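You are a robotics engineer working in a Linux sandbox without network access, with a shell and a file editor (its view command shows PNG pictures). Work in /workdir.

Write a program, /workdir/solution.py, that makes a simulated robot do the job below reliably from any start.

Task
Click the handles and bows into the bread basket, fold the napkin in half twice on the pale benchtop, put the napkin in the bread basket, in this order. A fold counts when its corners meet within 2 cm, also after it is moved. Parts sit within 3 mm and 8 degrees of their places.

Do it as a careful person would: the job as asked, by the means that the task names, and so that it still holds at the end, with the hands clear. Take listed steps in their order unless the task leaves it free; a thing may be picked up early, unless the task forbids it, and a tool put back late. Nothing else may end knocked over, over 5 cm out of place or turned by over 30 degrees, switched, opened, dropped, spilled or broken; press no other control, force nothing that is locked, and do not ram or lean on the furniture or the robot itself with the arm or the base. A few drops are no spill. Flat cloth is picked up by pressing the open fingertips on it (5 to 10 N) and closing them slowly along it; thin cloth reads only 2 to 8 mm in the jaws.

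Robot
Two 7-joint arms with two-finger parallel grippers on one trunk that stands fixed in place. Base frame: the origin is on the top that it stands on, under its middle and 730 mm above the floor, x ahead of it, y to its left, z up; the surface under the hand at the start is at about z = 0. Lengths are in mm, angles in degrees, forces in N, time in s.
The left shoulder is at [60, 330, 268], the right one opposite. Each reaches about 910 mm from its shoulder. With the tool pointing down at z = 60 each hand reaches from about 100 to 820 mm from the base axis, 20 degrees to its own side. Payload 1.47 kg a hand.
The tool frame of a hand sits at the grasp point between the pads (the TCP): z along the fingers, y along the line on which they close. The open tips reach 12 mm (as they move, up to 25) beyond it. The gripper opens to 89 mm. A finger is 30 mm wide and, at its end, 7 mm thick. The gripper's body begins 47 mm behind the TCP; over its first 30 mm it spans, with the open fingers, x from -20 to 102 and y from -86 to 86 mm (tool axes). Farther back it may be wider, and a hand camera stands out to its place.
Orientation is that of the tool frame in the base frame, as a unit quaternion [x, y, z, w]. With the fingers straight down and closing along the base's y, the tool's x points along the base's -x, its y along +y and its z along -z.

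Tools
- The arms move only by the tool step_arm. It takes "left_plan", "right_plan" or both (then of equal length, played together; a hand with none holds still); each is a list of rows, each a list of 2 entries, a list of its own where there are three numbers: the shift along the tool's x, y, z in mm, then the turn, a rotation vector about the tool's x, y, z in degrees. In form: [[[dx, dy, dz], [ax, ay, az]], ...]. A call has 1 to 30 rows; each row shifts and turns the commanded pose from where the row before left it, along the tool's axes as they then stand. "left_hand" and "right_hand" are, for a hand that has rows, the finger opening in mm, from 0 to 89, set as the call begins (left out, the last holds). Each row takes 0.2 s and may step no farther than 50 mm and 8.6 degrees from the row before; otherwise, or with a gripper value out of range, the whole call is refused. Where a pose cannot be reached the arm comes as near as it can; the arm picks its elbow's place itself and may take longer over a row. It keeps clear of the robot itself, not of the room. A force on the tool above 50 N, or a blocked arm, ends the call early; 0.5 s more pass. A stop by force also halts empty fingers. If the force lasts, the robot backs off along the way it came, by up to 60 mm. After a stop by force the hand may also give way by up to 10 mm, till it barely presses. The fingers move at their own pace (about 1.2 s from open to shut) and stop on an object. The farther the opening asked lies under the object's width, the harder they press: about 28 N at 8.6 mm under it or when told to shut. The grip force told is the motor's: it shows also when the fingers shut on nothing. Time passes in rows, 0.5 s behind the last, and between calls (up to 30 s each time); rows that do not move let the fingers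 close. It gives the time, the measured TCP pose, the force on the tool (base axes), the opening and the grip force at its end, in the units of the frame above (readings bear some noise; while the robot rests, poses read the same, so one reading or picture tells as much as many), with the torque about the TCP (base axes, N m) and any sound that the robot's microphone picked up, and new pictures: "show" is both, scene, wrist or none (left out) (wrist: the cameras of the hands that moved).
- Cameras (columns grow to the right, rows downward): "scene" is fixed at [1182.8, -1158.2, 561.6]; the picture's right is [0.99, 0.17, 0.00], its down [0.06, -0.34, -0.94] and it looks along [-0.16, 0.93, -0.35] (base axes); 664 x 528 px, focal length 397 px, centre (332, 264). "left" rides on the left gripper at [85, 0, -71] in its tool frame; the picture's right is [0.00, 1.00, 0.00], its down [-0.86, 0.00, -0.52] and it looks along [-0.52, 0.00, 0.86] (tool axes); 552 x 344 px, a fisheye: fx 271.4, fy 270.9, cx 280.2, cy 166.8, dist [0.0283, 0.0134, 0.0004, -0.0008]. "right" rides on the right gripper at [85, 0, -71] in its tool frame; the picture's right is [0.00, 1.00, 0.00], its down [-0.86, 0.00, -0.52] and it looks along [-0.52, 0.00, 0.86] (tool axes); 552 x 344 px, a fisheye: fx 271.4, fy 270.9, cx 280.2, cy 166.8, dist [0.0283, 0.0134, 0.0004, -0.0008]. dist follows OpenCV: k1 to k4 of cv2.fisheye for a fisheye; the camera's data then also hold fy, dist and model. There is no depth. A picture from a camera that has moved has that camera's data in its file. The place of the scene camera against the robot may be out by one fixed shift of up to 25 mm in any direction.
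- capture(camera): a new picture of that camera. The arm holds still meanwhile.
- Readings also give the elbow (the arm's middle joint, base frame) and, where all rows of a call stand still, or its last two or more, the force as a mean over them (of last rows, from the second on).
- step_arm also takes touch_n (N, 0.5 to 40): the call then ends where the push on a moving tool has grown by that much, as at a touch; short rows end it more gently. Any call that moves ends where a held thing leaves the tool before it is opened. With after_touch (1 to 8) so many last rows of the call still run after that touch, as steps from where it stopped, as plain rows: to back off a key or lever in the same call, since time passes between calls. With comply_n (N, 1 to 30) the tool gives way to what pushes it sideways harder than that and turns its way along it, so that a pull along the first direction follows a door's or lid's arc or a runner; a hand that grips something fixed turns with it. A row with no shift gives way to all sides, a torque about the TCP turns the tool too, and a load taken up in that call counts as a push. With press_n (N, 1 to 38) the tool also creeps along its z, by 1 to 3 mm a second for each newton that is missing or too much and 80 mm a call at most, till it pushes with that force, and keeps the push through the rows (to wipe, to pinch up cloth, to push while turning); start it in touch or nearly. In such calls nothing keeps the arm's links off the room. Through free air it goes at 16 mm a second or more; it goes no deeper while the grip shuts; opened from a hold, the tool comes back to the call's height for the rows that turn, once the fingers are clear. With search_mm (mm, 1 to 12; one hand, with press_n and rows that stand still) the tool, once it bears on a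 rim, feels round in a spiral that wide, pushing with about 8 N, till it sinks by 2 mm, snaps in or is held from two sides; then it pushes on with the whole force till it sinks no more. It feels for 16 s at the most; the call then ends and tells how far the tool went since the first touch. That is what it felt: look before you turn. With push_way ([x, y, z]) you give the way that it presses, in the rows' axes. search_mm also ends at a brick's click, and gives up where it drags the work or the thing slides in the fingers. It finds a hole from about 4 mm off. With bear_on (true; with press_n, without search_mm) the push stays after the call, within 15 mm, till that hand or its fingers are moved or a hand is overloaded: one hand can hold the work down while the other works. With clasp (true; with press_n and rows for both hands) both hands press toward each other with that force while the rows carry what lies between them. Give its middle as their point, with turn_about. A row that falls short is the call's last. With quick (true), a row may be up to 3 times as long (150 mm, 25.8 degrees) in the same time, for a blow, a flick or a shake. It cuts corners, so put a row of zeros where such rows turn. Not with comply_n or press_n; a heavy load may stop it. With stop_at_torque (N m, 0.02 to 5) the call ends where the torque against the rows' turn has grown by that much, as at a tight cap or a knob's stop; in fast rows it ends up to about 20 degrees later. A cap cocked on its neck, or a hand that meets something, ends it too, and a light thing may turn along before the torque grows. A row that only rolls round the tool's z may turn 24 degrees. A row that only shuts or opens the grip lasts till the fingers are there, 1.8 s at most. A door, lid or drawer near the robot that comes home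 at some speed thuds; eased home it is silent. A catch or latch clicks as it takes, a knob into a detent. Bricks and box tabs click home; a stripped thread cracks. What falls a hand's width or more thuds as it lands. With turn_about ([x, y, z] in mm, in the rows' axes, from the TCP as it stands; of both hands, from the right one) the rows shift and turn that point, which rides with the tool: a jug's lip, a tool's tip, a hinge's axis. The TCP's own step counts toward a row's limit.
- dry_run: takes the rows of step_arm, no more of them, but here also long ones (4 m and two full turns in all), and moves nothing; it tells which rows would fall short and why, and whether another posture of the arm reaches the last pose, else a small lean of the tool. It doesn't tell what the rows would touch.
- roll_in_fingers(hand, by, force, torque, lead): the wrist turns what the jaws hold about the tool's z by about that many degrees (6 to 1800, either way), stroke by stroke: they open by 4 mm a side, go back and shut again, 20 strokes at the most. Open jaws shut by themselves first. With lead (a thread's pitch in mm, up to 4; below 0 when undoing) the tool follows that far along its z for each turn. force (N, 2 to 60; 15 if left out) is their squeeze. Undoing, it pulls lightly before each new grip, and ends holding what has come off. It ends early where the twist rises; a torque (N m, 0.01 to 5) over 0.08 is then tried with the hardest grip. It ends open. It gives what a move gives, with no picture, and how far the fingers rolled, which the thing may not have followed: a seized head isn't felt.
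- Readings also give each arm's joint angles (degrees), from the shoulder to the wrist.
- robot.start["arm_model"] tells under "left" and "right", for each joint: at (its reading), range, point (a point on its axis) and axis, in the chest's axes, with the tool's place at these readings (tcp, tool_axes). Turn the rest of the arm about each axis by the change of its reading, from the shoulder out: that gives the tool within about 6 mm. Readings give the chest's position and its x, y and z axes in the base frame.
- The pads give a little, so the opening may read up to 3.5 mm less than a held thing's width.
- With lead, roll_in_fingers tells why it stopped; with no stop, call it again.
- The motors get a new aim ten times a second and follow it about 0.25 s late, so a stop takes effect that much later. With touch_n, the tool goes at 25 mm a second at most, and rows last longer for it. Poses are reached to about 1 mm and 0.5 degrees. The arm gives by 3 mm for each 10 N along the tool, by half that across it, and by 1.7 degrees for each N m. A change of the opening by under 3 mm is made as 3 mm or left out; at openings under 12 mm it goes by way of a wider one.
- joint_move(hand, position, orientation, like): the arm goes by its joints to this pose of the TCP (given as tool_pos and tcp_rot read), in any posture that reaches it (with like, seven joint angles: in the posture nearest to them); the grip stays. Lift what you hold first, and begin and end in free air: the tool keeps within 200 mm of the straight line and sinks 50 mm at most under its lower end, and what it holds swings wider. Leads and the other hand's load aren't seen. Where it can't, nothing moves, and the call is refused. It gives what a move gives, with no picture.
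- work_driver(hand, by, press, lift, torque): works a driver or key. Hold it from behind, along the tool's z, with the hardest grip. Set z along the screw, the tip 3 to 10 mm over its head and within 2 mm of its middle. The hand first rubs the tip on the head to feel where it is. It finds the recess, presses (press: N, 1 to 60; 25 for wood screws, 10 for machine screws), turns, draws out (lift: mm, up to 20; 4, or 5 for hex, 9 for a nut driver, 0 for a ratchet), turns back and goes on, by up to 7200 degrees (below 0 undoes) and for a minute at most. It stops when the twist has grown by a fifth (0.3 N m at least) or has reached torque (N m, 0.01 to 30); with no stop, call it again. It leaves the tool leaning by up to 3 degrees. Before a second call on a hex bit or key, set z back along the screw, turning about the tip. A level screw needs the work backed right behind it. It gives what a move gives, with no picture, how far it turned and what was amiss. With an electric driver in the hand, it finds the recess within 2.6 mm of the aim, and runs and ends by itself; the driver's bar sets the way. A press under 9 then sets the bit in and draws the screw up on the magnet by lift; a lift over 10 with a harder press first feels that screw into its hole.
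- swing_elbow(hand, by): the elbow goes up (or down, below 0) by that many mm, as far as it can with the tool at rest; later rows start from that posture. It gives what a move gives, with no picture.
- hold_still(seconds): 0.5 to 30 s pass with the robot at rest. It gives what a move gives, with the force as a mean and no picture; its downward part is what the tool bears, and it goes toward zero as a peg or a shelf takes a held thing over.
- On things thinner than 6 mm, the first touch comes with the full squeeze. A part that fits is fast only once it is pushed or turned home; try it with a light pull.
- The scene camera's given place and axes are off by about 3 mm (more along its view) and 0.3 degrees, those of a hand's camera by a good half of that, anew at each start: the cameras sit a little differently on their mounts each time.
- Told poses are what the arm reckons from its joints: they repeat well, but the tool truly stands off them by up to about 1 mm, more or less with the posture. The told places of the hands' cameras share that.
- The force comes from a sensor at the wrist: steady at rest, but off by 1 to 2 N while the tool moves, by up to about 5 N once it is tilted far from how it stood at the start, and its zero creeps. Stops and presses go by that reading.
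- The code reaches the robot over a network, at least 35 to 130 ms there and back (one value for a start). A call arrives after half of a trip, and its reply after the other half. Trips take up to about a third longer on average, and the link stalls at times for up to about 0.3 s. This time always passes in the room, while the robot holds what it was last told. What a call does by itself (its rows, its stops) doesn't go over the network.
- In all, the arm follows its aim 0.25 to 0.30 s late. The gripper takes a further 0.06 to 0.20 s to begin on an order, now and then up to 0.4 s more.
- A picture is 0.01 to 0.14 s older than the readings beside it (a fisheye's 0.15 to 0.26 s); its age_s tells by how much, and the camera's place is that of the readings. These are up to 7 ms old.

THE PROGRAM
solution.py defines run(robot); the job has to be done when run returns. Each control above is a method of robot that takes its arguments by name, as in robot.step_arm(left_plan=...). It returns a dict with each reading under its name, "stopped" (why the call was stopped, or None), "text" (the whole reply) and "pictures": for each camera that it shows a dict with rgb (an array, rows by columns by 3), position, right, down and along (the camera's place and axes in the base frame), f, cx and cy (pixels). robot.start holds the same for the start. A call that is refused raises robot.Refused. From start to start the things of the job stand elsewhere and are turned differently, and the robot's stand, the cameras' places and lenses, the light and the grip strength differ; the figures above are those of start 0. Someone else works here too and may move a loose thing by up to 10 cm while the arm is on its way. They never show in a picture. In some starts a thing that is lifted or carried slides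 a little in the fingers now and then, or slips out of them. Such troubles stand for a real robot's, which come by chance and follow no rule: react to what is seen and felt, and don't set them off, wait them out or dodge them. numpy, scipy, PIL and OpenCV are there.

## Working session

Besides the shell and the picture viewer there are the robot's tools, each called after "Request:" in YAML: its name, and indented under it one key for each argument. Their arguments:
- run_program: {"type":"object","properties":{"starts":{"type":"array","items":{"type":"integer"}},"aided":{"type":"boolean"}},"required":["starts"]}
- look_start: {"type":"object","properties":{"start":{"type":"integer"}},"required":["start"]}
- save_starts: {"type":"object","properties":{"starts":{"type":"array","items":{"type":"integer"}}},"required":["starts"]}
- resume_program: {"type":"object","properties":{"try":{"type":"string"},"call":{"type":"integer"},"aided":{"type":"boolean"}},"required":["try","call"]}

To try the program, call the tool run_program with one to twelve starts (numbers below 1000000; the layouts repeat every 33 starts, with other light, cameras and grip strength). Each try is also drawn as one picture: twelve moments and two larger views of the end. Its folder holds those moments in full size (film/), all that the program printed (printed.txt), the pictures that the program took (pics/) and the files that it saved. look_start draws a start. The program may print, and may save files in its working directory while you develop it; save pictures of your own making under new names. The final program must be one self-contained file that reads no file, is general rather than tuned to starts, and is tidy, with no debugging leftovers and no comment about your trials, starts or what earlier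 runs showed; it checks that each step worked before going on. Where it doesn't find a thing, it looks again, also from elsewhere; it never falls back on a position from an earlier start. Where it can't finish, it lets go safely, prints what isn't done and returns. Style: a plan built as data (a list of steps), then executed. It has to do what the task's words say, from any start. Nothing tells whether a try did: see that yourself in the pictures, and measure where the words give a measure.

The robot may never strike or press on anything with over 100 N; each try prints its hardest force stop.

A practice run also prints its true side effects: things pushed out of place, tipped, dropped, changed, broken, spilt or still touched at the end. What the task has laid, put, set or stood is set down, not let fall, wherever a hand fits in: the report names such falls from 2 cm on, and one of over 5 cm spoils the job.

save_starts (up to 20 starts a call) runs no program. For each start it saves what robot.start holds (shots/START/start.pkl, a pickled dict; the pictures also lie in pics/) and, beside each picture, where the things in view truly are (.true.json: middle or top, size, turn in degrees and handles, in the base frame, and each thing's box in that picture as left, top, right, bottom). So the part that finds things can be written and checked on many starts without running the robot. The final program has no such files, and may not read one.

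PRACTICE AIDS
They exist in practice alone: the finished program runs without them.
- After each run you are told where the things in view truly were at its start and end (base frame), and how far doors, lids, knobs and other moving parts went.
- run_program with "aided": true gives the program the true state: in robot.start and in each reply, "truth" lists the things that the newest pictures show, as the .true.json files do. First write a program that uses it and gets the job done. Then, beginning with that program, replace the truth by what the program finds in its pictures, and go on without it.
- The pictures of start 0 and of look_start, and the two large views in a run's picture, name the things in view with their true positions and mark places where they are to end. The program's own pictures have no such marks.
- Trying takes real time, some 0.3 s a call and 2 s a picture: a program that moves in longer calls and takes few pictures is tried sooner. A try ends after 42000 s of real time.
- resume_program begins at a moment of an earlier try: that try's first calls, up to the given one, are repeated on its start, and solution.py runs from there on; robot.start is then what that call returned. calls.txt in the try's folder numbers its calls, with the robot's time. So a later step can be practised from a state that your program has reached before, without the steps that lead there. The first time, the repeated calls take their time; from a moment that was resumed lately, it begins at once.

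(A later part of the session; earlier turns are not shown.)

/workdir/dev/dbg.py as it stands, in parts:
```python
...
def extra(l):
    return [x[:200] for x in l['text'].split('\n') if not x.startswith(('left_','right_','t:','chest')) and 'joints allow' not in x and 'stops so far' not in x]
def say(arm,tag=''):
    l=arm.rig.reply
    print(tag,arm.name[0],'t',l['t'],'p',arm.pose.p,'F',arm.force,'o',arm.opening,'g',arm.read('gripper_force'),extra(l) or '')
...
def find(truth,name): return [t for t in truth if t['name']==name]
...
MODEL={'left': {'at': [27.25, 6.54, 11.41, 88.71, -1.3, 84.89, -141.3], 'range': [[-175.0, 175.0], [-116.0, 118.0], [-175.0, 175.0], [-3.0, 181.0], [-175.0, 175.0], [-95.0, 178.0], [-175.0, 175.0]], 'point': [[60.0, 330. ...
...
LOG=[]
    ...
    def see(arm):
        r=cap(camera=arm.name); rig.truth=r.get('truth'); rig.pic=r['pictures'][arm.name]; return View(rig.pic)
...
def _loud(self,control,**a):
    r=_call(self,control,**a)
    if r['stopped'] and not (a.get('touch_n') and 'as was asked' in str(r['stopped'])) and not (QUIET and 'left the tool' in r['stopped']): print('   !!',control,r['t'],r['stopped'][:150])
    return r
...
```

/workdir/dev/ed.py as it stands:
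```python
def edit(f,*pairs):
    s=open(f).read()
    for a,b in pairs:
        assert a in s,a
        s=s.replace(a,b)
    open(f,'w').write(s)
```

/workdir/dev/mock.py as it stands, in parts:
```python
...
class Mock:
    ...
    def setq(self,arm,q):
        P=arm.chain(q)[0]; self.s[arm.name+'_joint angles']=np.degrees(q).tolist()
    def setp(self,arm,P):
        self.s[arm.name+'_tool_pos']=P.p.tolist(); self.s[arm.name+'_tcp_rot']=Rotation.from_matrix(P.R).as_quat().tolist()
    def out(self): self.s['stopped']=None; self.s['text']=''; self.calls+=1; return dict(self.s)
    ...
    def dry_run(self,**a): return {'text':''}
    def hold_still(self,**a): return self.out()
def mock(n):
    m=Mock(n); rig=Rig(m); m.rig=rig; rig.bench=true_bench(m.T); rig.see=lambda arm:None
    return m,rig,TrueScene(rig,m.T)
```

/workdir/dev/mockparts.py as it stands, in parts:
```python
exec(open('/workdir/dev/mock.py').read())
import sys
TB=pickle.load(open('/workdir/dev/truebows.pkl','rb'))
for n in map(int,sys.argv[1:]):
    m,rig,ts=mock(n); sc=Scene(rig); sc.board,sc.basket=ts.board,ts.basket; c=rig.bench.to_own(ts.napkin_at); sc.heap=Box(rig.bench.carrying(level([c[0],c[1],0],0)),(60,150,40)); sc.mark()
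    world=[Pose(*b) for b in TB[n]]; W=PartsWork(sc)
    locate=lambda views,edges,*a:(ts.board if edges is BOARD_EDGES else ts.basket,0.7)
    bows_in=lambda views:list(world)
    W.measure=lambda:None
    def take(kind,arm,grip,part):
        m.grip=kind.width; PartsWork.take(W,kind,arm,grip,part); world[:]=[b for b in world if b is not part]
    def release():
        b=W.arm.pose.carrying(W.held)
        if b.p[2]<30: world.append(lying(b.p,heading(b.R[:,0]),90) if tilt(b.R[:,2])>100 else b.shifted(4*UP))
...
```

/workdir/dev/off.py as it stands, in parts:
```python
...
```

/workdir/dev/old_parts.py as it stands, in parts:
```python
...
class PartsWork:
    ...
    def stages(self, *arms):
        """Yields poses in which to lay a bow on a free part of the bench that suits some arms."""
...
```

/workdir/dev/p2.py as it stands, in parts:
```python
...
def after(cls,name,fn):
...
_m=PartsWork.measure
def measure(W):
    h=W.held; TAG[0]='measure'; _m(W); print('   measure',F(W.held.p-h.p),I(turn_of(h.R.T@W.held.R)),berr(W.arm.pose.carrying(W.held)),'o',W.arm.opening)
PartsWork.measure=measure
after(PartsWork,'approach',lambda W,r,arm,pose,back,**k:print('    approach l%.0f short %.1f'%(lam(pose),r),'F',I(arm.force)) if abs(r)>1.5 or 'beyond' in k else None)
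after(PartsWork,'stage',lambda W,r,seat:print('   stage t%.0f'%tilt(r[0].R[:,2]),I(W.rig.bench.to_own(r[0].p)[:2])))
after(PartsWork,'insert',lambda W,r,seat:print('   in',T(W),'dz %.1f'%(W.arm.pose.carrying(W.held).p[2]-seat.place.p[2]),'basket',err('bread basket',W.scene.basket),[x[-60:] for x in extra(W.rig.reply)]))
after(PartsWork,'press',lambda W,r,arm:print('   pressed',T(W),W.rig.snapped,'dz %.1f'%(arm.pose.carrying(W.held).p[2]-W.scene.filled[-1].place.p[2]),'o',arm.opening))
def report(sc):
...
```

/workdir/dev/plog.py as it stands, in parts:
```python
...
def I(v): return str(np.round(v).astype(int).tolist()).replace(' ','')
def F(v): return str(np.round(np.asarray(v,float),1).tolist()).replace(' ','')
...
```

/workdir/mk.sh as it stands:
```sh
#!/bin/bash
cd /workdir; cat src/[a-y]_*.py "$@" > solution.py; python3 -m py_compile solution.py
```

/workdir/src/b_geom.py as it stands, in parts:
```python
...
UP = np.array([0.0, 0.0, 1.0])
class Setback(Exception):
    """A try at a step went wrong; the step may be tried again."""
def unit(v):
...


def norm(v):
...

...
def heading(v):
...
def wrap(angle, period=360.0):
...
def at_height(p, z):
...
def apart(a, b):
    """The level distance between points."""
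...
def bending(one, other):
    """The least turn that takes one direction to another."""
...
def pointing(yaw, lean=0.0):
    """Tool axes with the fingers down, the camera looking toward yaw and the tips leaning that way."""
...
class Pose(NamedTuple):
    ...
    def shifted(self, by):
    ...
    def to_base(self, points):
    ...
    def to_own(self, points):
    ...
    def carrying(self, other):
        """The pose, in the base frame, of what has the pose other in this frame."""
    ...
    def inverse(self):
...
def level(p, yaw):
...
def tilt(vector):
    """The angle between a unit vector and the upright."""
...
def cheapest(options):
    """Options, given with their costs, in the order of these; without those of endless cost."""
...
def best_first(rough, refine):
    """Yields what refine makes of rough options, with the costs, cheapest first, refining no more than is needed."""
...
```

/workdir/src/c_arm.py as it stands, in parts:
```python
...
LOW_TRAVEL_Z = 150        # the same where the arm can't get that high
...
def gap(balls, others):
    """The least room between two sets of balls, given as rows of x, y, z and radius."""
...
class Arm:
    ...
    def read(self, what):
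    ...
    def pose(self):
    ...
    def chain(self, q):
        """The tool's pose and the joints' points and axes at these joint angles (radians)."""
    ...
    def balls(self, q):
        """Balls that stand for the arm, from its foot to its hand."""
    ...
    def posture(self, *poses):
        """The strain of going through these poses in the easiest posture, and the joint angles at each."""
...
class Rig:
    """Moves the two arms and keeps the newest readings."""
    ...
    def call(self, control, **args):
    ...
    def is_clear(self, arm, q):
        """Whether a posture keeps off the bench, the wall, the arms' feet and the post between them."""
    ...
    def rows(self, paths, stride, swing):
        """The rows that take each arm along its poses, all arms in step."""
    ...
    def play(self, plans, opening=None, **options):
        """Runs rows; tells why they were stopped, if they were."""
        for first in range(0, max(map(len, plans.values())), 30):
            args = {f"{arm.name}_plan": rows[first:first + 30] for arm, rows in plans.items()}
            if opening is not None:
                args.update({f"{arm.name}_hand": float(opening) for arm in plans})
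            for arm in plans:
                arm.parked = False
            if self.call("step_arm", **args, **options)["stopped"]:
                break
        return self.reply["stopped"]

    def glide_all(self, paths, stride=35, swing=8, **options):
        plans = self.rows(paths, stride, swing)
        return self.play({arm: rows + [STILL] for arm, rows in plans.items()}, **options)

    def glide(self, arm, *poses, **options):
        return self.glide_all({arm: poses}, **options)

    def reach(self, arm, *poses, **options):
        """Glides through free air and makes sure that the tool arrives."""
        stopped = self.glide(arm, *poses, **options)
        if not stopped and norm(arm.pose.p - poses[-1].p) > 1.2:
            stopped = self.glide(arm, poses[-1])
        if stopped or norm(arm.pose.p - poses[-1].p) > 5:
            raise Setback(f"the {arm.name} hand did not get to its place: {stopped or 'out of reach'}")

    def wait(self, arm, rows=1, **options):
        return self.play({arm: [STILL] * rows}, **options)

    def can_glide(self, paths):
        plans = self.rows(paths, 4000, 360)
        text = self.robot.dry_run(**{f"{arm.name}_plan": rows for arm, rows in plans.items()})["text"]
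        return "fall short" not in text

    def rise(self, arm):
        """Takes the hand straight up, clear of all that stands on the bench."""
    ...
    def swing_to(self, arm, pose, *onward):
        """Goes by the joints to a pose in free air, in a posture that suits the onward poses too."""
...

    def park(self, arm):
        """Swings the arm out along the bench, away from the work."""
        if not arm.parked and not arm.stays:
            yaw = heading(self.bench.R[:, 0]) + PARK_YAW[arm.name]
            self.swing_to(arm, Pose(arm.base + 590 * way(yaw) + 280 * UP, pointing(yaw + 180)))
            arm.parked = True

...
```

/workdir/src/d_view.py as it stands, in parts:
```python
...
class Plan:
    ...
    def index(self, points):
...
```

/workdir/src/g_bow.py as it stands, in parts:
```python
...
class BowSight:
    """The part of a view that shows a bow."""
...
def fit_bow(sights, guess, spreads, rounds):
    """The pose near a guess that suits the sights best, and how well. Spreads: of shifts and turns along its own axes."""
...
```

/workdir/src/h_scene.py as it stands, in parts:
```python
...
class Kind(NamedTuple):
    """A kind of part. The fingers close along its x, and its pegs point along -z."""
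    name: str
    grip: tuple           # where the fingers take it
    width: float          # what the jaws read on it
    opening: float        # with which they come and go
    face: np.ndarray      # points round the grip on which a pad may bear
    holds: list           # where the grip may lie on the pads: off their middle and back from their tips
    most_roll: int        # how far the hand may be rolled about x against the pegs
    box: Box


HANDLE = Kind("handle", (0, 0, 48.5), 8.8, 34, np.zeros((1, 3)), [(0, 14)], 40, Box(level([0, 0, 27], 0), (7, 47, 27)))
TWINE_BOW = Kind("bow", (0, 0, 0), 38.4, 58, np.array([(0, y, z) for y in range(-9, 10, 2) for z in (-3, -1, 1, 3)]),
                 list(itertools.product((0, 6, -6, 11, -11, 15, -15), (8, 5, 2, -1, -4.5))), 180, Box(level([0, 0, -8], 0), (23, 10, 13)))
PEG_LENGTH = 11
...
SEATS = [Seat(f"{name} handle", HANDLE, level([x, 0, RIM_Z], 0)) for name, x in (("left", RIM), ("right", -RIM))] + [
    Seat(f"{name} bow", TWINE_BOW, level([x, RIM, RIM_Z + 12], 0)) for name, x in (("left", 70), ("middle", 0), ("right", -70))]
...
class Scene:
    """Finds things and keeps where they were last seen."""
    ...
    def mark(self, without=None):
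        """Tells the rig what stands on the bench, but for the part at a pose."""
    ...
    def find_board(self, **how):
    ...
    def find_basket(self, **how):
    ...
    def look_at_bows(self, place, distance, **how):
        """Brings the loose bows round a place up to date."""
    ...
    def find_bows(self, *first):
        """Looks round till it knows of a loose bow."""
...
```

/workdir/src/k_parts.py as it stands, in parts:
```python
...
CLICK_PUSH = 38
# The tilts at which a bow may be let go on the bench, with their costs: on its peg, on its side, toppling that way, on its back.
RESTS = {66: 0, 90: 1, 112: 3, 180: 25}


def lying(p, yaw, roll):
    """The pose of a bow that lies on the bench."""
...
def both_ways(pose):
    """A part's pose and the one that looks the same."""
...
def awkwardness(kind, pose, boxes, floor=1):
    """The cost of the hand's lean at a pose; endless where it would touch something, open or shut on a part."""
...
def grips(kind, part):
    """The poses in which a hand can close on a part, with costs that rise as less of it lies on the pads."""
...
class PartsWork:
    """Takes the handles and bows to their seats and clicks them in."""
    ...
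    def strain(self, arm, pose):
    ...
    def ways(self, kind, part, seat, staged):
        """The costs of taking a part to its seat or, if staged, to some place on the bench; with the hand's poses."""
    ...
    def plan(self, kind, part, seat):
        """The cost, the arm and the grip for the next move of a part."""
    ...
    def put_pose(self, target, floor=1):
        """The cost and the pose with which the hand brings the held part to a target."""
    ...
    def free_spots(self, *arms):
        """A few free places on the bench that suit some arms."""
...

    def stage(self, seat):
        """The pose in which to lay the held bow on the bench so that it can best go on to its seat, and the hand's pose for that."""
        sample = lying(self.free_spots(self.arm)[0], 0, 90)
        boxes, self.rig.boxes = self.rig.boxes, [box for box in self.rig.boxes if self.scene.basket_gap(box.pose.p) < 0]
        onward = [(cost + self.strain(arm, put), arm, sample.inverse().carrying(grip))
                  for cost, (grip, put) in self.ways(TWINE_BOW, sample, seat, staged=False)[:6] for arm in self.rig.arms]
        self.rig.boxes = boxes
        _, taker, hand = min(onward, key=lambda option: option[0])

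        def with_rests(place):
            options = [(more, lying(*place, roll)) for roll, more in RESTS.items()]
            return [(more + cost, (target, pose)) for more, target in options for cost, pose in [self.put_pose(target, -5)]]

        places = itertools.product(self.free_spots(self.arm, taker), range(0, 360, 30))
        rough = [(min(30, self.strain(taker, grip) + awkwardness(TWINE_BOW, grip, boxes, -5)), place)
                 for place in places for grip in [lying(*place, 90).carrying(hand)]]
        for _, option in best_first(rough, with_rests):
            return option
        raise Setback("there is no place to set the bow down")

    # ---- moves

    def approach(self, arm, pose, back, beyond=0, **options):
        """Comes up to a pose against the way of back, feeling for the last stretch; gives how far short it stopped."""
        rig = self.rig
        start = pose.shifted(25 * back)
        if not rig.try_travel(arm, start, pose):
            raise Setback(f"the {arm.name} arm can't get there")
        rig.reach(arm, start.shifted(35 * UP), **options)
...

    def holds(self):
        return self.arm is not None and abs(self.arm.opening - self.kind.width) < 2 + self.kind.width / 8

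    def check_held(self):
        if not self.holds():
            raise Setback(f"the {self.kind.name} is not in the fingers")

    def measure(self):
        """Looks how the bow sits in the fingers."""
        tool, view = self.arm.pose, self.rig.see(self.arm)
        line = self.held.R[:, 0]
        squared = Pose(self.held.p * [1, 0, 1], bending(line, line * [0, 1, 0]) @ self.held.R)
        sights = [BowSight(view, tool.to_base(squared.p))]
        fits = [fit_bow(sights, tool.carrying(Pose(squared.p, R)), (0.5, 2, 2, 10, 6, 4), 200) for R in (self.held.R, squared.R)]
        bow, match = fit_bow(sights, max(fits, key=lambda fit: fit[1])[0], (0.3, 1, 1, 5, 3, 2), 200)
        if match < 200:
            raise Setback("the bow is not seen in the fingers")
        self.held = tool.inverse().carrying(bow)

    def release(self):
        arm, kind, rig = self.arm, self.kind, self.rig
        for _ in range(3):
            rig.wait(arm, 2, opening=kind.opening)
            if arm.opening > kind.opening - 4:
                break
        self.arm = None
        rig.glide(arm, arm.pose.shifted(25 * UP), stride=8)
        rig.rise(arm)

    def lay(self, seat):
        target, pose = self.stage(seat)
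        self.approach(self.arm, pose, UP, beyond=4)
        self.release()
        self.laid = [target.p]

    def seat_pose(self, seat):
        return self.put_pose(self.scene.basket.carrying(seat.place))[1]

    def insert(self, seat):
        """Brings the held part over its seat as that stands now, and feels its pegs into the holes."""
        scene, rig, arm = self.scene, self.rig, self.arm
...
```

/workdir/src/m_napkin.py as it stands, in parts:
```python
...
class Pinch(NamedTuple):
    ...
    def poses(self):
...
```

View /tmp/m.png

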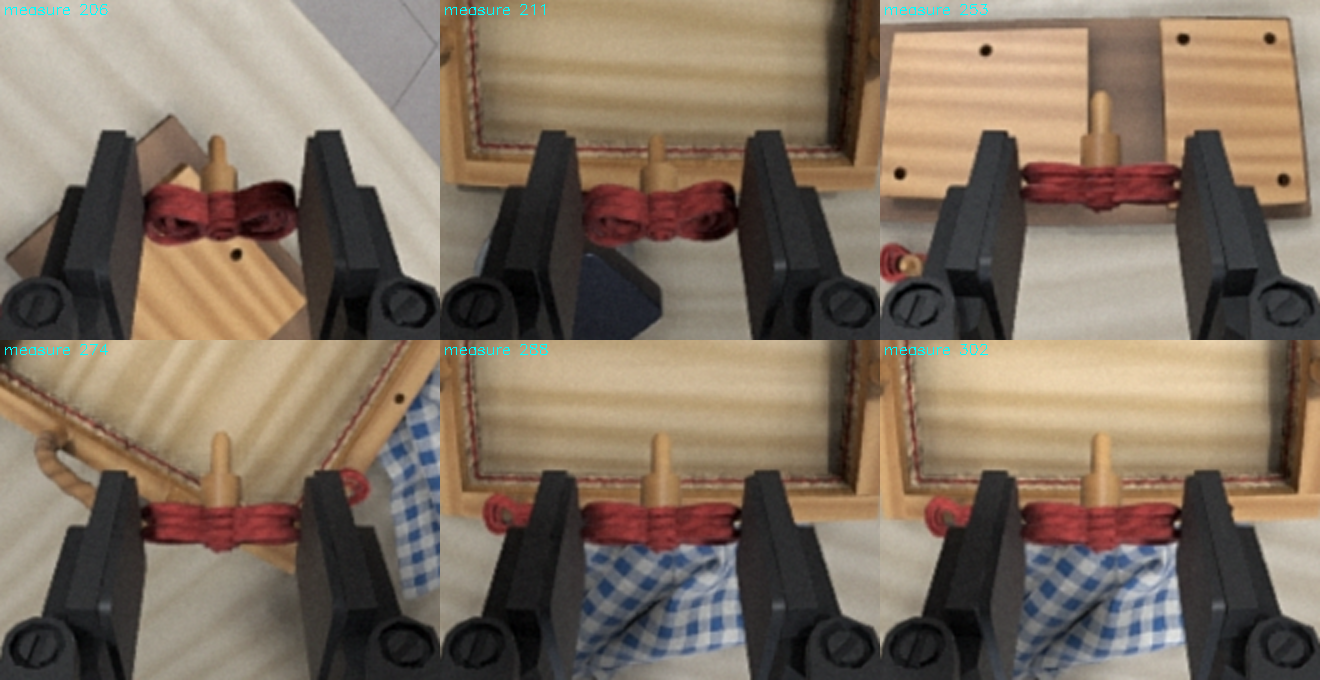

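```bash
cd /workdir && grep -n " 27[0-9]\.[0-9] s" runs/085_start117/calls.txt | tr '\n' ';'; cat > dev/q0.py <<'E'
def state(rig,arm,tag):
    Tr=rig.robot.capture(camera=arm.name)['truth']; b=[t for t in Tr if t['name']=='bread basket' and 'centre' in t][0]; K=level(at_height(b['centre'],0),b['yaw'])
    w=min(find(Tr,'twine bow'),key=lambda t:norm(t['centre']-arm.pose.p))
    print(tag,'t',rig.reply['t'],'tcp',F(K.to_own(arm.pose.p)),'bow',I(K.to_own(w['centre'])),'y%d t%d'%(wrap(w['yaw']-b['yaw'],180),w['tilt']),'K',I(K.p[:2]),b['yaw'],'o',arm.opening,'g',arm.read('gripper_force'),'F',I(arm.force),[x[-70:] for x in extra(rig.reply)])
def again(robot):
    robot.start.setdefault('arm_model',MODEL); r=robot.hold_still(seconds=0.5); r.pop('pictures',None); robot.start.update(r); return Rig(robot)
E
cat > dev/q1.py <<'E'
QUIET=True
@guarded
def run(robot):
    rig=again(robot); arm=rig.arms[1]; state(rig,arm,'touch'); down=(-UP@arm.pose.R).tolist()
    rig.wait(arm,2,press_n=12,search_mm=5,push_way=down); state(rig,arm,'search')
    rig.wait(arm,2); state(rig,arm,'wait')
E
./mk.sh dev/dbg.py dev/plog.py dev/q0.py dev/q1.py
```

```text
158:158 277.4 s step_arm;
```

Request:
resume_program:
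  try: "085_start99"
  call: 126
  aided: true

```text
start 99: the program ran to its end; ended at 224 s after 6 calls; force stops 0; side effects: bb bow0 is still touched; picture: runs/086_start99/film.png
truly, at the start (base frame, mm): rope handle middle [727.0, -399.0, 44.0], turned 127.0 degrees; rope handle middle [697.0, -359.0, 44.0], turned 127.0 degrees; twine bow middle [600.0, -175.0, 10.0], turned -1.0 degrees; twine bow middle [540.0, -291.0, 14.0], turned -55.0 degrees; twine bow middle [633.0, -356.0, 19.0], turned -54.0 degrees; napkin middle [361.0, -149.0, 13.0], its own corners [[512.0, -134.0, 2.0], [431.0, -145.0, 1.0], [192.0, -148.0, 1.0], [344.0, -217.0, 1.0]], 29% lying open; pale benchtop top [276.0, -247.0, 0.0], turned 135.0 degrees; bread basket top [187.0, 103.0, 5.0], turned 135.0 degrees; bread basket middle [187.0, 103.0, 23.0], turned 135.0 degrees; wound flower pot middle [283.0, -657.0, 38.0], turned 135.0 degrees; handle board middle [661.0, -311.0, 11.0], turned 127.0 degrees
truly, at the end (base frame, mm): rope handle middle [267.0, 8.0, 68.0], turned 135.0 degrees; rope handle middle [103.0, 175.0, 68.0], turned -46.0 degrees; twine bow middle [52.0, 59.0, 49.0], turned -46.0 degrees; twine bow middle [540.0, -291.0, 14.0], turned -55.0 degrees; twine bow middle [633.0, -356.0, 19.0], turned -54.0 degrees; napkin middle [361.0, -149.0, 13.0], its own corners [[512.0, -134.0, 2.0], [431.0, -145.0, 1.0], [192.0, -148.0, 1.0], [344.0, -217.0, 1.0]], 29% lying open; pale benchtop top [276.0, -247.0, 0.0], turned 135.0 degrees; bread basket top [185.0, 91.0, 5.0], turned 135.0 degrees; bread basket middle [185.0, 91.0, 23.0], turned 135.0 degrees; dyed twine ball middle [-283.0, -7.0, 31.0], turned -5.0 degrees; winder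 base middle [-184.0, -191.0, 37.0], turned 135.0 degrees
touch t 220.6 tcp [72.2,97.2,84.0] bow [71,117,58] y-1 t1 K [185,91] 135.0 o 46.8 g 27.9 F [1,0,-1] []
   !! step_arm 223.1 stopped in row 2 (right hand): it sank and bears again, or is held from two sides; the commanded pose is now the measured one
search t 223.1 tcp [71.6,97.0,73.8] bow [71,117,49] y-1 t0 K [185,91] 135.0 o 47.3 g 27.8 F [1,-2,6] ['the right tool went since the first touch: [0.1, -0.2, -9.5]', 'heard: snap', ' or is held from two sides; the commanded pose is now the measured one']
wait t 224.1 tcp [71.6,97.0,73.8] bow [71,117,49] y-1 t0 K [185,91] 135.0 o 47.3 g 28.1 F [1,-1,0] []
```

Request:
resume_program:
  try: "085_start117"
  call: 157
  aided: true

```text
start 117: the program ran to its end; ended at 279 s after 6 calls; force stops 0; side effects: bb bow0 is still touched; picture: runs/087_start117/film.png
truly, at the start (base frame, mm): rope handle middle [329.0, -607.0, 44.0], turned 88.0 degrees; rope handle middle [331.0, -557.0, 44.0], turned 88.0 degrees; twine bow middle [379.0, -370.0, 19.0], turned 17.0 degrees; twine bow middle [310.0, -363.0, 19.0], turned 42.0 degrees; napkin middle [131.0, -168.0, 16.0], its own corners [[253.0, -235.0, 1.0], [198.0, -221.0, 1.0], [-18.0, -93.0, 1.0], [117.0, -207.0, 9.0]], 26% lying open; pale benchtop top [120.0, -170.0, 0.0], turned 90.0 degrees; bread basket top [305.0, 140.0, 5.0], turned 90.0 degrees; lantern foot middle [-165.0, -615.0, 83.0], turned 90.0 degrees; bread basket middle [305.0, 140.0, 23.0], turned 90.0 degrees; dyed twine ball middle [-225.0, -735.0, 34.0], turned -50.0 degrees; wound flower pot middle [-165.0, -465.0, 38.0], turned 90.0 degrees; handle board middle [333.0, -497.0, 11.0], turned 88.0 degrees
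truly, at the end (base frame, mm): rope handle middle [302.0, 20.0, 68.0], turned 90.0 degrees; rope handle middle [302.0, 255.0, 68.0], turned 90.0 degrees; twine bow middle [197.0, 204.0, 48.0], turned -89.0 degrees; twine bow middle [379.0, -370.0, 19.0], turned 17.0 degrees; twine bow middle [310.0, -363.0, 19.0], turned 42.0 degrees; napkin middle [131.0, -168.0, 16.0], its own corners [[253.0, -235.0, 1.0], [198.0, -221.0, 1.0], [-18.0, -93.0, 1.0], [117.0, -207.0, 9.0]], 26% lying open; pale benchtop top [120.0, -170.0, 0.0], turned 90.0 degrees; bread basket top [302.0, 137.0, 5.0], turned 90.0 degrees; bread basket middle [302.0, 137.0, 23.0], turned 90.0 degrees; dyed twine ball middle [-105.0, 395.0, 31.0], turned -50.0 degrees; winder base middle [-165.0, 195.0, 37.0], turned 90.0 degrees; crank board middle [75.0, 140.0, -334.0], turned 90.0 degrees
touch t 269.8 tcp [70.3,94.2,77.8] bow [70,113,60] y1 t2 K [303,136] 90.0 o 38.0 g 26.3 F [0,0,1] []
   !! step_arm 278.0 stopped in row 2 (right hand): it sank and bears again, or is held from two sides; the commanded pose is now the measured one
search t 278.0 tcp [66.8,85.8,66.2] bow [66,105,48] y1 t2 K [302,137] 90.0 o 38.0 g 26.6 F [0,-2,8] ['the right tool went since the first touch: [7.4, -2.5, -11.9]', ' or is held from two sides; the commanded pose is now the measured one']
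wait t 279.1 tcp [67.1,85.8,66.2] bow [67,105,48] y1 t2 K [302,137] 90.0 o 38.0 g 26.3 F [0,0,1] []
```

```bash
cd /workdir && tail -n +105 runs/085_start103/calls.txt | head -30 | tr '\n' ';'; grep -c . runs/085_start103/calls.txt; cat > dev/q2.py <<'E'
@guarded
def run(robot):
    rig=again(robot); arm=rig.arms[1]; rig.bench=level([570,-120,0],90); say(arm); print(np.degrees(arm.joints), rig.bench.to_own(arm.pose.p))
    for P in (Pose(rig.bench.to_base([40,80,190]),pointing(180)),Pose(rig.bench.to_base([300,200,250]),pointing(180)),arm.pose.shifted(40*UP)):
        try: rig.swing_to(arm,P); print('ok')
        except Setback as e: print(e)
E
./mk.sh dev/dbg.py dev/plog.py dev/q0.py dev/q2.py
```

```text
105 183.7 s step_arm;106 183.8 s capture;107 187.6 s step_arm;108 191.9 s joint_move;109 195.6 s joint_move;110 195.7 s dry_run;111 197.2 s step_arm;112 200.2 s step_arm;113 201.3 s step_arm;114 203.9 s step_arm;115 205.9 s step_arm;116 207.8 s step_arm;117 209.4 s step_arm;118 209.5 s capture;118
```

Request:
resume_program:
  try: "085_start103"
  call: 117
  aided: true

```text
start 103: the program ran to its end; ended at 211 s after 4 calls; force stops 0; side effects: bb bow2 is still touched; picture: runs/088_start103/film.png
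truly, at the start (base frame, mm): rope handle middle [411.0, -567.0, 44.0], turned 91.0 degrees; rope handle middle [409.0, -517.0, 44.0], turned 91.0 degrees; twine bow middle [339.0, -362.0, 17.0], turned -45.0 degrees; twine bow middle [473.0, -417.0, 19.0], turned -103.0 degrees; twine bow middle [445.0, -322.0, 19.0], turned -47.0 degrees; napkin middle [241.0, -151.0, 15.0], its own corners [[370.0, -219.0, 1.0], [311.0, -204.0, 1.0], [131.0, -47.0, 1.0], [212.0, -187.0, 7.0]], 24% lying open; pale benchtop top [170.0, -120.0, 0.0], turned 90.0 degrees; bread basket top [355.0, 190.0, 5.0], turned 90.0 degrees; bread basket middle [355.0, 190.0, 23.0], turned 90.0 degrees
truly, at the end (base frame, mm): rope handle middle [354.0, 68.0, 68.0], turned 90.0 degrees; rope handle middle [353.0, 303.0, 68.0], turned 90.0 degrees; twine bow middle [337.0, -362.0, 17.0], turned -47.0 degrees; twine bow middle [472.0, -416.0, 19.0], turned -103.0 degrees; twine bow middle [445.0, -321.0, 168.0], turned -47.0 degrees; napkin middle [241.0, -151.0, 15.0], its own corners [[370.0, -219.0, 1.0], [311.0, -204.0, 1.0], [131.0, -47.0, 1.0], [212.0, -187.0, 7.0]], 24% lying open; pale benchtop top [170.0, -120.0, 0.0], turned 90.0 degrees; bread basket top [353.0, 186.0, 5.0], turned 90.0 degrees; handle board middle [406.0, -457.0, 11.0], turned 92.0 degrees
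 r t 210.5 p [ 438.9 -327.1  190.5] F [ 0.  -0.4 -0.6] o 38.2 g 26.5 
[ -18.8   -0.1   -4.4  130.4 -138.   -44.6   84.6] [-207.1  131.1  190.5]
joint_move was refused: it found no way there; nothing moved
joint_move was refused: it found no way there; nothing moved
joint_move was refused: it found no way there; nothing moved
```

```bash
cd /workdir && python3 - <<'E'
exec(open('dev/ed.py').read())
edit('src/c_arm.py',
("""        arm.parked = False
        self.call("joint_move", hand=arm.name, position=pose.p.tolist(),
                  orientation=Rotation.from_matrix(pose.R).as_quat().tolist(), like=np.degrees(stops[0]).tolist())
        if self.reply["stopped"] or norm(arm.pose.p - pose.p) > 10:
            raise Setback(f"the {arm.name} arm was held up: {self.reply['stopped']}")
""","""        arm.parked = False
        if not self.swing(arm, pose, stops[0]):
            for q in self.detour(arm, stops[0]):
                self.swing(arm, arm.chain(q)[0], q)
            self.swing(arm, pose, stops[0])
        if norm(arm.pose.p - pose.p) > 10:
            raise Setback(f"the {arm.name} arm finds no way to {pose.p.round()}")

    def swing(self, arm, pose, q):
        \"\"\"One move by the joints; tells whether the robot took it on.\"\"\"
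        try:
            self.call("joint_move", hand=arm.name, position=pose.p.tolist(),
                      orientation=Rotation.from_matrix(pose.R).as_quat().tolist(), like=np.degrees(q).tolist())
        except Setback:
            return False
        if self.reply["stopped"]:
            raise Setback(f"the {arm.name} arm was held up: {self.reply['stopped']}")
        return True

    def detour(self, arm, goal):
        \"\"\"Postures on a safe way to a goal, with the arm raised and opened as far as that needs.\"\"\"
        other, shares = self.other(arm), np.linspace(0, 1, 13)[1:-1, None]
        for raised, opened in sorted(itertools.product((0, 0.25, 0.5, 0.75), (0, 0.3, 0.6)), key=sum):
            path = arm.joints + shares * (goal - arm.joints) - np.sin(np.pi * shares) * [0, raised, 0, opened, 0, 0, 0]
            if all(self.is_clear(arm, q) and arm.chain(q)[0].p[2] > LOW_TRAVEL_Z - 10
                   and gap(arm.balls(q)[2:], other.balls(other.joints)[2:]) > 0 for q in path):
                return path[2::3]
        return []
"""))
edit('dev/q2.py',("print('ok')","print('ok',rig.reply['t'],np.degrees(arm.joints))"))
E
./mk.sh dev/dbg.py dev/plog.py dev/q0.py dev/q2.py
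```

```text
(no output)
```

Request:
resume_program:
  try: "085_start103"
  call: 117
  aided: true

```text
start 103: the program ran to its end; ended at 223 s after 12 calls; force stops 0; side effects: bb bow2 is still touched; picture: runs/089_start103/film.png
truly, at the start (base frame, mm): rope handle middle [411.0, -567.0, 44.0], turned 91.0 degrees; rope handle middle [409.0, -517.0, 44.0], turned 91.0 degrees; twine bow middle [339.0, -362.0, 17.0], turned -45.0 degrees; twine bow middle [473.0, -417.0, 19.0], turned -103.0 degrees; twine bow middle [445.0, -322.0, 19.0], turned -47.0 degrees; napkin middle [241.0, -151.0, 15.0], its own corners [[370.0, -219.0, 1.0], [311.0, -204.0, 1.0], [131.0, -47.0, 1.0], [212.0, -187.0, 7.0]], 24% lying open; pale benchtop top [170.0, -120.0, 0.0], turned 90.0 degrees; bread basket top [355.0, 190.0, 5.0], turned 90.0 degrees; bread basket middle [355.0, 190.0, 23.0], turned 90.0 degrees
truly, at the end (base frame, mm): rope handle middle [354.0, 68.0, 68.0], turned 90.0 degrees; rope handle middle [353.0, 303.0, 68.0], turned 90.0 degrees; twine bow middle [337.0, -362.0, 17.0], turned -47.0 degrees; twine bow middle [472.0, -416.0, 19.0], turned -103.0 degrees; twine bow middle [445.0, -321.0, 210.0], turned -47.0 degrees; napkin middle [241.0, -151.0, 15.0], its own corners [[370.0, -219.0, 1.0], [311.0, -204.0, 1.0], [131.0, -47.0, 1.0], [212.0, -187.0, 7.0]], 24% lying open; pale benchtop top [170.0, -120.0, 0.0], turned 90.0 degrees; bread basket top [353.0, 186.0, 5.0], turned 90.0 degrees; handle board middle [406.0, -457.0, 11.0], turned 92.0 degrees
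 r t 210.5 p [ 438.9 -327.1  190.5] F [ 0.  -0.4 -0.6] o 38.2 g 26.5 
[ -18.8   -0.1   -4.4  130.4 -138.   -44.6   84.6] [-207.1  131.1  190.5]
the right arm finds no way to [490. -80. 190.]
ok 218.7 [58.  24.4  1.  81.  -0.7 74.5 59.1]
ok 223.0 [ -8.4 -30.5  -1.6 152.2  34.6  44.3 -74.8]
```

```bash
cd /workdir && cat runs/089_start103/calls.txt | tail -12 | tr '\n' ';'; cat > /tmp/c.py <<'E'
exec(open('/workdir/dev/mock.py').read())
m,rig,ts=mock(4); arm=rig.arms[1]; rig.boxes=[]; rig.park(rig.arms[0])
q0=np.radians([-18.8,-0.1,-4.4,130.4,-138,-44.6,84.6]); m.setq(arm,q0); m.setp(arm,arm.chain(q0)[0]); rig.reply=m.out()
P=Pose(rig.bench.to_base([40,80,190]),pointing(180)); q1=arm.posture(P)[1][0]; print(np.degrees(q1))
print([I for I in np.round([arm.chain(q)[0].p for q in np.linspace(q0,q1,7)]).tolist()])
print(np.degrees(rig.detour(arm,q1)),[arm.chain(q)[0].p for q in rig.detour(arm,q1)])
E
python3 /tmp/c.py
```

```text
113 201.3 s step_arm;114 203.9 s step_arm;115 205.9 s step_arm;116 207.8 s step_arm;117 209.4 s step_arm;118 210.5 s hold_still;119 212.1 s joint_move;120 213.9 s joint_move;121 215.2 s joint_move;122 217.4 s joint_move;123 218.7 s joint_move;124 223.0 s joint_move;[ 30.2   7.4   0.  114.6   0.   58.1  30.2]
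[[439.0, -327.0, 191.0], [554.0, -287.0, 230.0], [631.0, -264.0, 269.0], [665.0, -250.0, 282.0], [652.0, -222.0, 261.0], [594.0, -166.0, 221.0], [490.0, -80.0, 190.0]]
[[  -6.6    1.8   -3.3  126.4 -103.5  -18.9   71. ]
 [   5.7    3.6   -2.2  122.5  -69.     6.7   57.4]
 [  17.9    5.5   -1.1  118.5  -34.5   32.4   43.8]] [array([ 598.2, -273.6,  251.3]), array([ 664.5, -249.6,  281.7]), array([ 628.9, -198.2,  241.7])]
```

```bash
cd /workdir && cat > dev/q2.py <<'E'
_sw=Rig.swing
def sw(self,arm,pose,q):
    r=_sw(self,arm,pose,q); print(r,I(np.degrees(q)),I(np.degrees(arm.joints)),I(arm.pose.p)); return r
Rig.swing=sw
@guarded
def run(robot):
    rig=again(robot); arm=rig.arms[1]; rig.bench=level([570,-120,0],90)
    for P in (Pose(rig.bench.to_base([40,80,190]),pointing(180)),):
        try: rig.swing_to(arm,P); print('ok',rig.reply['t'],np.degrees(arm.joints))
        except Setback as e: print(e)
E
./mk.sh dev/dbg.py dev/plog.py dev/q0.py dev/q2.py
```

```text
(no output)
```

Request:
resume_program:
  try: "085_start103"
  call: 117

```text
start 103: the program ran to its end; ended at 212 s after 6 calls; force stops 0; side effects: bb bow2 is still touched; picture: runs/090_start103/film.png
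truly, at the start (base frame, mm): rope handle middle [411.0, -567.0, 44.0], turned 91.0 degrees; rope handle middle [409.0, -517.0, 44.0], turned 91.0 degrees; twine bow middle [339.0, -362.0, 17.0], turned -45.0 degrees; twine bow middle [473.0, -417.0, 19.0], turned -103.0 degrees; twine bow middle [445.0, -322.0, 19.0], turned -47.0 degrees; napkin middle [241.0, -151.0, 15.0], its own corners [[370.0, -219.0, 1.0], [311.0, -204.0, 1.0], [131.0, -47.0, 1.0], [212.0, -187.0, 7.0]], 24% lying open; pale benchtop top [170.0, -120.0, 0.0], turned 90.0 degrees; bread basket top [355.0, 190.0, 5.0], turned 90.0 degrees; bread basket middle [355.0, 190.0, 23.0], turned 90.0 degrees
truly, at the end (base frame, mm): rope handle middle [354.0, 68.0, 68.0], turned 90.0 degrees; rope handle middle [353.0, 303.0, 68.0], turned 90.0 degrees; twine bow middle [614.0, -271.0, 233.0], turned -64.0 degrees; napkin middle [241.0, -151.0, 15.0], its own corners [[370.0, -219.0, 1.0], [311.0, -204.0, 1.0], [131.0, -47.0, 1.0], [212.0, -187.0, 7.0]], 24% lying open; bread basket top [353.0, 186.0, 5.0], turned 90.0 degrees; handle board middle [406.0, -457.0, 11.0], turned 92.0 degrees
False [30,7,0,115,0,58,30] [-19,0,-4,130,-138,-45,85] [439,-327,190]
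True [-7,2,-3,126,-104,-19,71] [-12,2,2,127,-102,-19,70] [598,-273,250]
False [6,4,-2,122,-69,7,57] [-12,2,2,127,-102,-19,70] [598,-273,250]
False [18,5,-1,119,-35,32,44] [-12,2,2,127,-102,-19,70] [598,-273,250]
False [30,7,0,115,0,58,30] [-12,2,2,127,-102,-19,70] [598,-273,250]
the right arm finds no way to [490. -80. 190.]
```

```bash
cd /workdir && cat > dev/q2.py <<'E'
def jm(rig,arm,P,like=None):
    a=dict(hand=arm.name,position=P.p.tolist(),orientation=Rotation.from_matrix(P.R).as_quat().tolist())
    if like is not None: a['like']=list(map(float,like))
    try: rig.call('joint_move',**a); print('ok',I(np.degrees(arm.joints)),I(arm.pose.p),extra(rig.reply)); return True
    except Setback as e: print('no',I(P.p),like is not None,str(e)[24:120])
@guarded
def run(robot):
    rig=again(robot); arm=rig.arms[1]; rig.bench=level([570,-120,0],90)
    def go(q,like=True): return jm(rig,arm,arm.chain(np.radians(q))[0],q if like else None)
    go([-7,2,-3,126,-104,-19,71])
    q=[6,4,-2,122,-69,7,57]
    go(q) or go(q) or go(q,False)
    print(robot.dry_run(right_plan=rig.rows({arm:[arm.chain(np.radians(q))[0]]},4000,360)[arm])['text'][:300])
    for q in ([-12,2,2,127,-102,-5,70],[-12,2,2,127,-102,10,70],[-12,2,2,127,-102,30,70],[-12,2,2,127,-50,30,70],[-12,2,2,127,0,30,70],[30,7,0,115,0,58,30]): go(q)
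E
./mk.sh dev/dbg.py dev/plog.py dev/q0.py dev/q2.py
```

```text
(no output)
```

Request:
resume_program:
  try: "085_start103"
  call: 117

```text
start 103: the program ran to its end; ended at 225 s after 12 calls; force stops 0; side effects: bb bow2 is still touched; picture: runs/091_start103/film.png
truly, at the start (base frame, mm): rope handle middle [411.0, -567.0, 44.0], turned 91.0 degrees; rope handle middle [409.0, -517.0, 44.0], turned 91.0 degrees; twine bow middle [339.0, -362.0, 17.0], turned -45.0 degrees; twine bow middle [473.0, -417.0, 19.0], turned -103.0 degrees; twine bow middle [445.0, -322.0, 19.0], turned -47.0 degrees; napkin middle [241.0, -151.0, 15.0], its own corners [[370.0, -219.0, 1.0], [311.0, -204.0, 1.0], [131.0, -47.0, 1.0], [212.0, -187.0, 7.0]], 24% lying open; pale benchtop top [170.0, -120.0, 0.0], turned 90.0 degrees; bread basket top [355.0, 190.0, 5.0], turned 90.0 degrees; bread basket middle [355.0, 190.0, 23.0], turned 90.0 degrees
truly, at the end (base frame, mm): rope handle middle [354.0, 68.0, 68.0], turned 90.0 degrees; rope handle middle [353.0, 303.0, 68.0], turned 90.0 degrees; twine bow middle [337.0, -362.0, 17.0], turned -47.0 degrees; twine bow middle [472.0, -416.0, 19.0], turned -103.0 degrees; twine bow middle [486.0, -82.0, 168.0], turned -87.0 degrees; napkin middle [241.0, -151.0, 15.0], its own corners [[370.0, -219.0, 1.0], [311.0, -204.0, 1.0], [131.0, -47.0, 1.0], [212.0, -187.0, 7.0]], 24% lying open; pale benchtop top [170.0, -120.0, 0.0], turned 90.0 degrees; bread basket top [353.0, 186.0, 5.0], turned 90.0 degrees; bread basket middle [353.0, 186.0, 23.0], turned 90.0 degrees; handle board middle [406.0, -457.0, 11.0], turned 92.0 degrees
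ok [-12,2,2,125,-106,-19,73] [600,-275,252] []
no [666,-245,282] True it found no way there; nothing moved
no [666,-245,282] True it found no way there; nothing moved
ok [69,8,-67,125,-50,0,44] [667,-245,282] []
every row is in reach
ok [-4,2,-6,127,-103,-6,71] [619,-332,238] []
ok [-4,2,-6,127,-101,10,70] [630,-399,238] []
ok [-4,2,-6,127,-102,30,70] [623,-486,255] []
ok [-4,2,-6,127,-50,30,70] [594,-469,217] []
ok [-6,2,-4,127,1,30,70] [590,-423,201] []
ok [28,7,2,115,0,58,31] [489,-82,190] []
```

```bash
cd /workdir && python3 - <<'E'
exec(open('dev/ed.py').read())
s=open('src/c_arm.py').read()
a=s.index("    def detour(self"); b=s.index("    def park(self")
s=s[:a]+'''    def stopovers(self, arm, goal):
        """Yields postures, safe to go to, in which some of the joints have turned toward a goal."""
        other = self.other(arm)
        for joints, share in itertools.product(([5], [4, 6], [0, 1, 2, 3], range(7)), (1, 0.5)):
            change = share * (goal - arm.joints) * np.isin(range(7), joints)
            if np.abs(change).max() > 0.2 and all(
                    self.is_clear(arm, q) and arm.chain(q)[0].p[2] > LOW_TRAVEL_Z - 10
                    and gap(arm.balls(q)[2:], other.balls(other.joints)[2:]) > 0 for q in arm.joints + np.linspace(0, change, 9)[1:]):
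                yield arm.joints + change

'''+s[b:]
open('src/c_arm.py','w').write(s)
edit('src/c_arm.py',("""        if not self.swing(arm, pose, stops[0]):
            for q in self.detour(arm, stops[0]):
                self.swing(arm, arm.chain(q)[0], q)
            self.swing(arm, pose, stops[0])
""","""        for _ in range(8):
            if self.swing(arm, pose, stops[0]) or not any(self.swing(arm, arm.chain(q)[0], q) for q in self.stopovers(arm, stops[0])):
                break
"""))
edit('src/h_scene.py',("""    width: float          # what the jaws read on it
""","""    width: float          # across the grip; the jaws read up to a quarter less
"""),('(0, 0, 48.5), 8.8, 34','(0, 0, 48.5), 11, 34'),('(0, 0, 0), 38.4, 58','(0, 0, 0), 46.5, 58'))
s=open('src/k_parts.py').read()
a=s.index("    def stage(self"); b=s.index("    # ---- moves")
s=s[:a]+'''    def stages(self, seat):
        """Yields poses in which to lay the held bow on the bench so that it can best go on to its seat, with the hand's poses."""
        sample, goals = lying(UP, 0, 90), both_ways(self.scene.basket.carrying(seat.place))
        hand = sample.inverse().carrying(min(grips(TWINE_BOW, sample), key=lambda grip: grip[0] + norm(grip[1].R - NEXT_GRIP).sum())[1])
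        taker = min(self.rig.arms, key=lambda arm: min(self.strain(arm, goal.carrying(hand)) for goal in goals))

        def with_rests(place):
            options = [(more, lying(*place, roll)) for roll, more in RESTS.items()]
            return [(more + cost, (target, pose)) for more, target in options for cost, pose in [self.put_pose(target, -5)]]

        places = itertools.product(self.free_spots(self.arm, taker), range(0, 360, 30))
        rough = [(min(30, self.strain(taker, grip) + awkwardness(TWINE_BOW, grip, self.rig.boxes, -9)), place)
                 for place in places for grip in [lying(*place, 90).carrying(hand)]]
        return (option for _, option in best_first(rough, with_rests))

'''+s[b:]
s=s.replace('''        sample, goals = lying(UP, 0, 90), both_ways(self.scene.basket.carrying(seat.place))
        hand = sample.inverse().carrying(min(grips(TWINE_BOW, sample), key=lambda grip: grip[0] + norm(grip[1].R - NEXT_GRIP).sum())[1])
        taker = min(self.rig.arms, key=lambda arm: min(self.strain(arm, goal.carrying(hand)) for goal in goals))
''','''        goals = both_ways(self.scene.basket.carrying(seat.place))
        taker = min(self.rig.arms, key=lambda arm: min(self.strain(arm, goal.carrying(SIDE_GRIP)) for goal in goals))
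''').replace("lying(*place, 90).carrying(hand)","lying(*place, 90).carrying(SIDE_GRIP)")
s=s.replace('''180: 25}
''','''180: 25}
SIDE_GRIP = Pose(np.array([0, 18, 12]), pointing(-90, 40))      # the hand, in the frame of a bow that it takes up from its side
''')
open('src/k_parts.py','w').write(s)
E
cat > /tmp/c.py <<'E'
exec(open('/workdir/dev/mock.py').read())
m,rig,ts=mock(0); sc=Scene(rig); sc.board,sc.basket=ts.board,ts.basket; sc.mark(); W=PartsWork(sc)
b=lying(rig.bench.to_base([0,100,0]),0,90)
for c,(g,p) in W.ways(TWINE_BOW,b,SEATS[2],False)[:3]: h=b.inverse().carrying(g); print(c,h.p,h.R.round(2).tolist())
print(SIDE_GRIP.R.round(2).tolist(),awkwardness(TWINE_BOW,b.carrying(SIDE_GRIP),[],-9))
E
python3 /tmp/c.py
```

```text
5.025199645075422 [ 0.  18.4 12.6] [[0.0, 1.0, -0.0], [0.77, -0.0, -0.64], [-0.64, 0.0, -0.77]]
5.025199645075422 [ 0.  18.4 12.6] [[0.0, 1.0, -0.0], [0.77, -0.0, -0.64], [-0.64, 0.0, -0.77]]
5.206802721088435 [ 0.  15.9 15.6] [[0.0, 1.0, -0.0], [0.87, -0.0, -0.5], [-0.5, 0.0, -0.87]]
[[-0.0, 1.0, 0.0], [0.77, 0.0, -0.64], [-0.64, 0.0, -0.77]] 2.040816326530611
```

```bash
cd /workdir && python3 - <<'E'
exec(open('dev/ed.py').read())
s=open('src/k_parts.py').read()
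a=s.index("    def holds(self")
s=s[:a]+'''    def holds(self):
        return self.arm is not None and 0.6 * self.kind.width < self.arm.opening < self.kind.width + 5

    def check_held(self):
        if not self.holds():
            raise Setback(f"the {self.kind.name} is not in the fingers")

    def measure(self):
        """Looks how the bow sits in the fingers; one view doesn't tell how far from the camera."""
        tool, view = self.arm.pose, self.rig.see(self.arm)
        line = self.held.R[:, 0]
        squared = Pose(self.held.p * [1, 0, 1], bending(line, line * [0, 1, 0]) @ self.held.R)
        sights = [BowSight(view, tool.to_base(squared.p))]
        fits = [fit_bow(sights, tool.carrying(Pose(squared.p, R)), (0.5, 2, 2, 10, 6, 4), 200) for R in (self.held.R, squared.R)]
        bow, match = fit_bow(sights, max(fits, key=lambda fit: fit[1])[0], (0.3, 1, 1, 5, 3, 2), 200)
        if match < 200:
            raise Setback("the bow is not seen in the fingers")
        p = view.eye.p + unit(bow.p - view.eye.p) * norm(tool.to_base(squared.p) - view.eye.p)
        self.held = tool.inverse().carrying(Pose(p, bow.R))

    def release(self):
        arm, kind, rig = self.arm, self.kind, self.rig
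        for _ in range(3):
            rig.wait(arm, 2, opening=kind.opening)
            if arm.opening > kind.opening - 4:
                break
        self.arm = None
        rig.glide(arm, arm.pose.shifted(25 * UP), stride=8)
        rig.rise(arm)

    def lay(self, seat):
        for target, pose in itertools.islice(self.stages(seat), 4):
            with contextlib.suppress(Setback):
                self.approach(self.arm, pose, UP, beyond=4)
                self.release()
                self.laid = [target.p]
                return
        raise Setback("there is no place to set the bow down")

    def seat_pose(self, seat):
        return self.put_pose(self.scene.basket.carrying(seat.place))[1]

    def insert(self, seat):
        """Brings the held part over its seat as that stands now, and feels its pegs into the holes."""
        scene, rig, arm = self.scene, self.rig, self.arm
        pose = self.seat_pose(seat)
        if pose is not None:
            scene.find_basket(arms=[arm], yaws=[heading(pose.R[:, 1]) - 90])
            self.check_held()
            if seat.kind is TWINE_BOW:
                self.measure()
            pose = self.seat_pose(seat)
        if pose is None:
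            raise Setback(f"the {arm.name} hand can't bring the {seat.name} to its seat")
        rig.snapped = False
        if 3 < self.approach(arm, pose, UP, beyond=1) < PEG_LENGTH + 8:
            rig.wait(arm, 2, press_n=12, search_mm=4, push_way=(-UP @ arm.pose.R).tolist())
        if not rig.snapped and (abs(arm.pose.p[2] - pose.p[2]) > 5 or apart(arm.pose.p, pose.p) > 5.5):
            raise Setback(f"the {seat.name} does not go into its holes")

    def press(self, arm):
        """Pushes down on a part till it clicks, giving way sideways so that it can't jam, and eases off again."""
        rig, down, height = self.rig, (-UP @ arm.pose.R).tolist(), arm.pose.p[2]
        for push, rows in ((22, 5), (CLICK_PUSH, 10), (CLICK_PUSH, 15)):
            if not rig.snapped and arm.pose.p[2] > height - 6:
                rig.wait(arm, rows, press_n=push, comply_n=2, push_way=down)
        rig.wait(arm, 5, press_n=2, comply_n=1, push_way=down)

    # ---- steps

    def fetch_handle(self, seat):
        scene = self.scene
        scene.find_board(arms=[self.plan(HANDLE, scene.board.carrying(scene.racked[0]), seat)[1] or self.rig.arms[0]])
        part = scene.board.carrying(scene.racked[0])
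        _, arm, grip = self.plan(HANDLE, part, seat)
        if arm is None:
            raise Setback("no hand gets at the handle")
        self.take(HANDLE, arm, grip, part)
        scene.racked.pop(0)

    def fetch_bow(self, seat):
        scene = self.scene
        if not self.laid:
            scene.find_bows()
            self.laid = [min(scene.bows, key=lambda bow: self.plan(TWINE_BOW, bow, seat)[0]).p]
        scene.look_at_bows(self.laid.pop(), 200)
        plans = cheapest((*self.plan(TWINE_BOW, bow, seat), bow) for bow in scene.near_bows)
        if not plans:
            raise Setback("no hand gets at a bow")
        _, arm, grip, bow = plans[0]
        scene.bows = [other for other in scene.bows if other is not bow]
        scene.mark()
        self.take(TWINE_BOW, arm, grip, bow)
        self.measure()

    def click_in(self, seat):
        """A part is set down and taken anew till it is held in a grip in which it can go into its seat."""
        for _ in range(4):
            if not self.holds():
                (self.fetch_handle if seat.kind is HANDLE else self.fetch_bow)(seat)
            if seat.kind is HANDLE or self.seat_pose(seat) is not None:
                break
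            self.lay(seat)
        self.check_held()
        self.insert(seat)
        self.press(self.arm)
        self.release()
        self.scene.filled.append(seat)
        self.scene.mark()

    def check_clicked(self, seat):
        if not self.rig.snapped:
            raise Setback(f"the {seat.name} has not clicked")

    def back_off(self):
        for arm in self.rig.arms:
            if not arm.parked:
                self.rig.rise(arm)


'''
open('src/k_parts.py','w').write(s)
edit('dev/p2.py',("after(PartsWork,'stage',lambda W,r,seat:print('   stage t%.0f'%tilt(r[0].R[:,2]),I(W.rig.bench.to_own(r[0].p)[:2])))","after(PartsWork,'lay',lambda W,r,seat:print('   laid',I(W.rig.bench.to_own(W.laid[0])[:2])))"),
("W.scene.filled[-1].place.p[2]","(46 if W.kind is HANDLE else 58)"),
("TAG[0]='measure'; _m(W);","TAG[0]='measure'; _m(W); LOG[-1].update(prior=tuple(h),held=tuple(W.held));"),
(",[x[-60:] for x in extra(W.rig.reply)]",",[x.split(': ')[-1] for x in extra(W.rig.reply) if 'first touch' in x or 'heard' in x]"))
edit('dev/dbg.py',("and not (QUIET and","and 'it sank and bears' not in str(r['stopped']) and not (QUIET and"))
E
python3 dev/mockparts.py 0 18 2>&1 | grep -v '^done' | tail; ./mk.sh dev/dbg.py dev/plog.py dev/p2.py
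cat > sum.sh <<'E'
#!/bin/bash
# sum.sh run : short summary of parts logs
for d in /workdir/runs/$1_*; do echo "== $(basename $d) $(grep -c '^done' $d/log.txt) done"; grep -v '^done\|^cpu' $d/log.txt | grep "${2:-setback\|EXC\|!!\|END}" | cut -c1-${3:-200}; done
E
chmod +x sum.sh
```

```text
0 left 0 t 265 calls 155 cpu 7
18 left 0 t 310 calls 180 cpu 9
```

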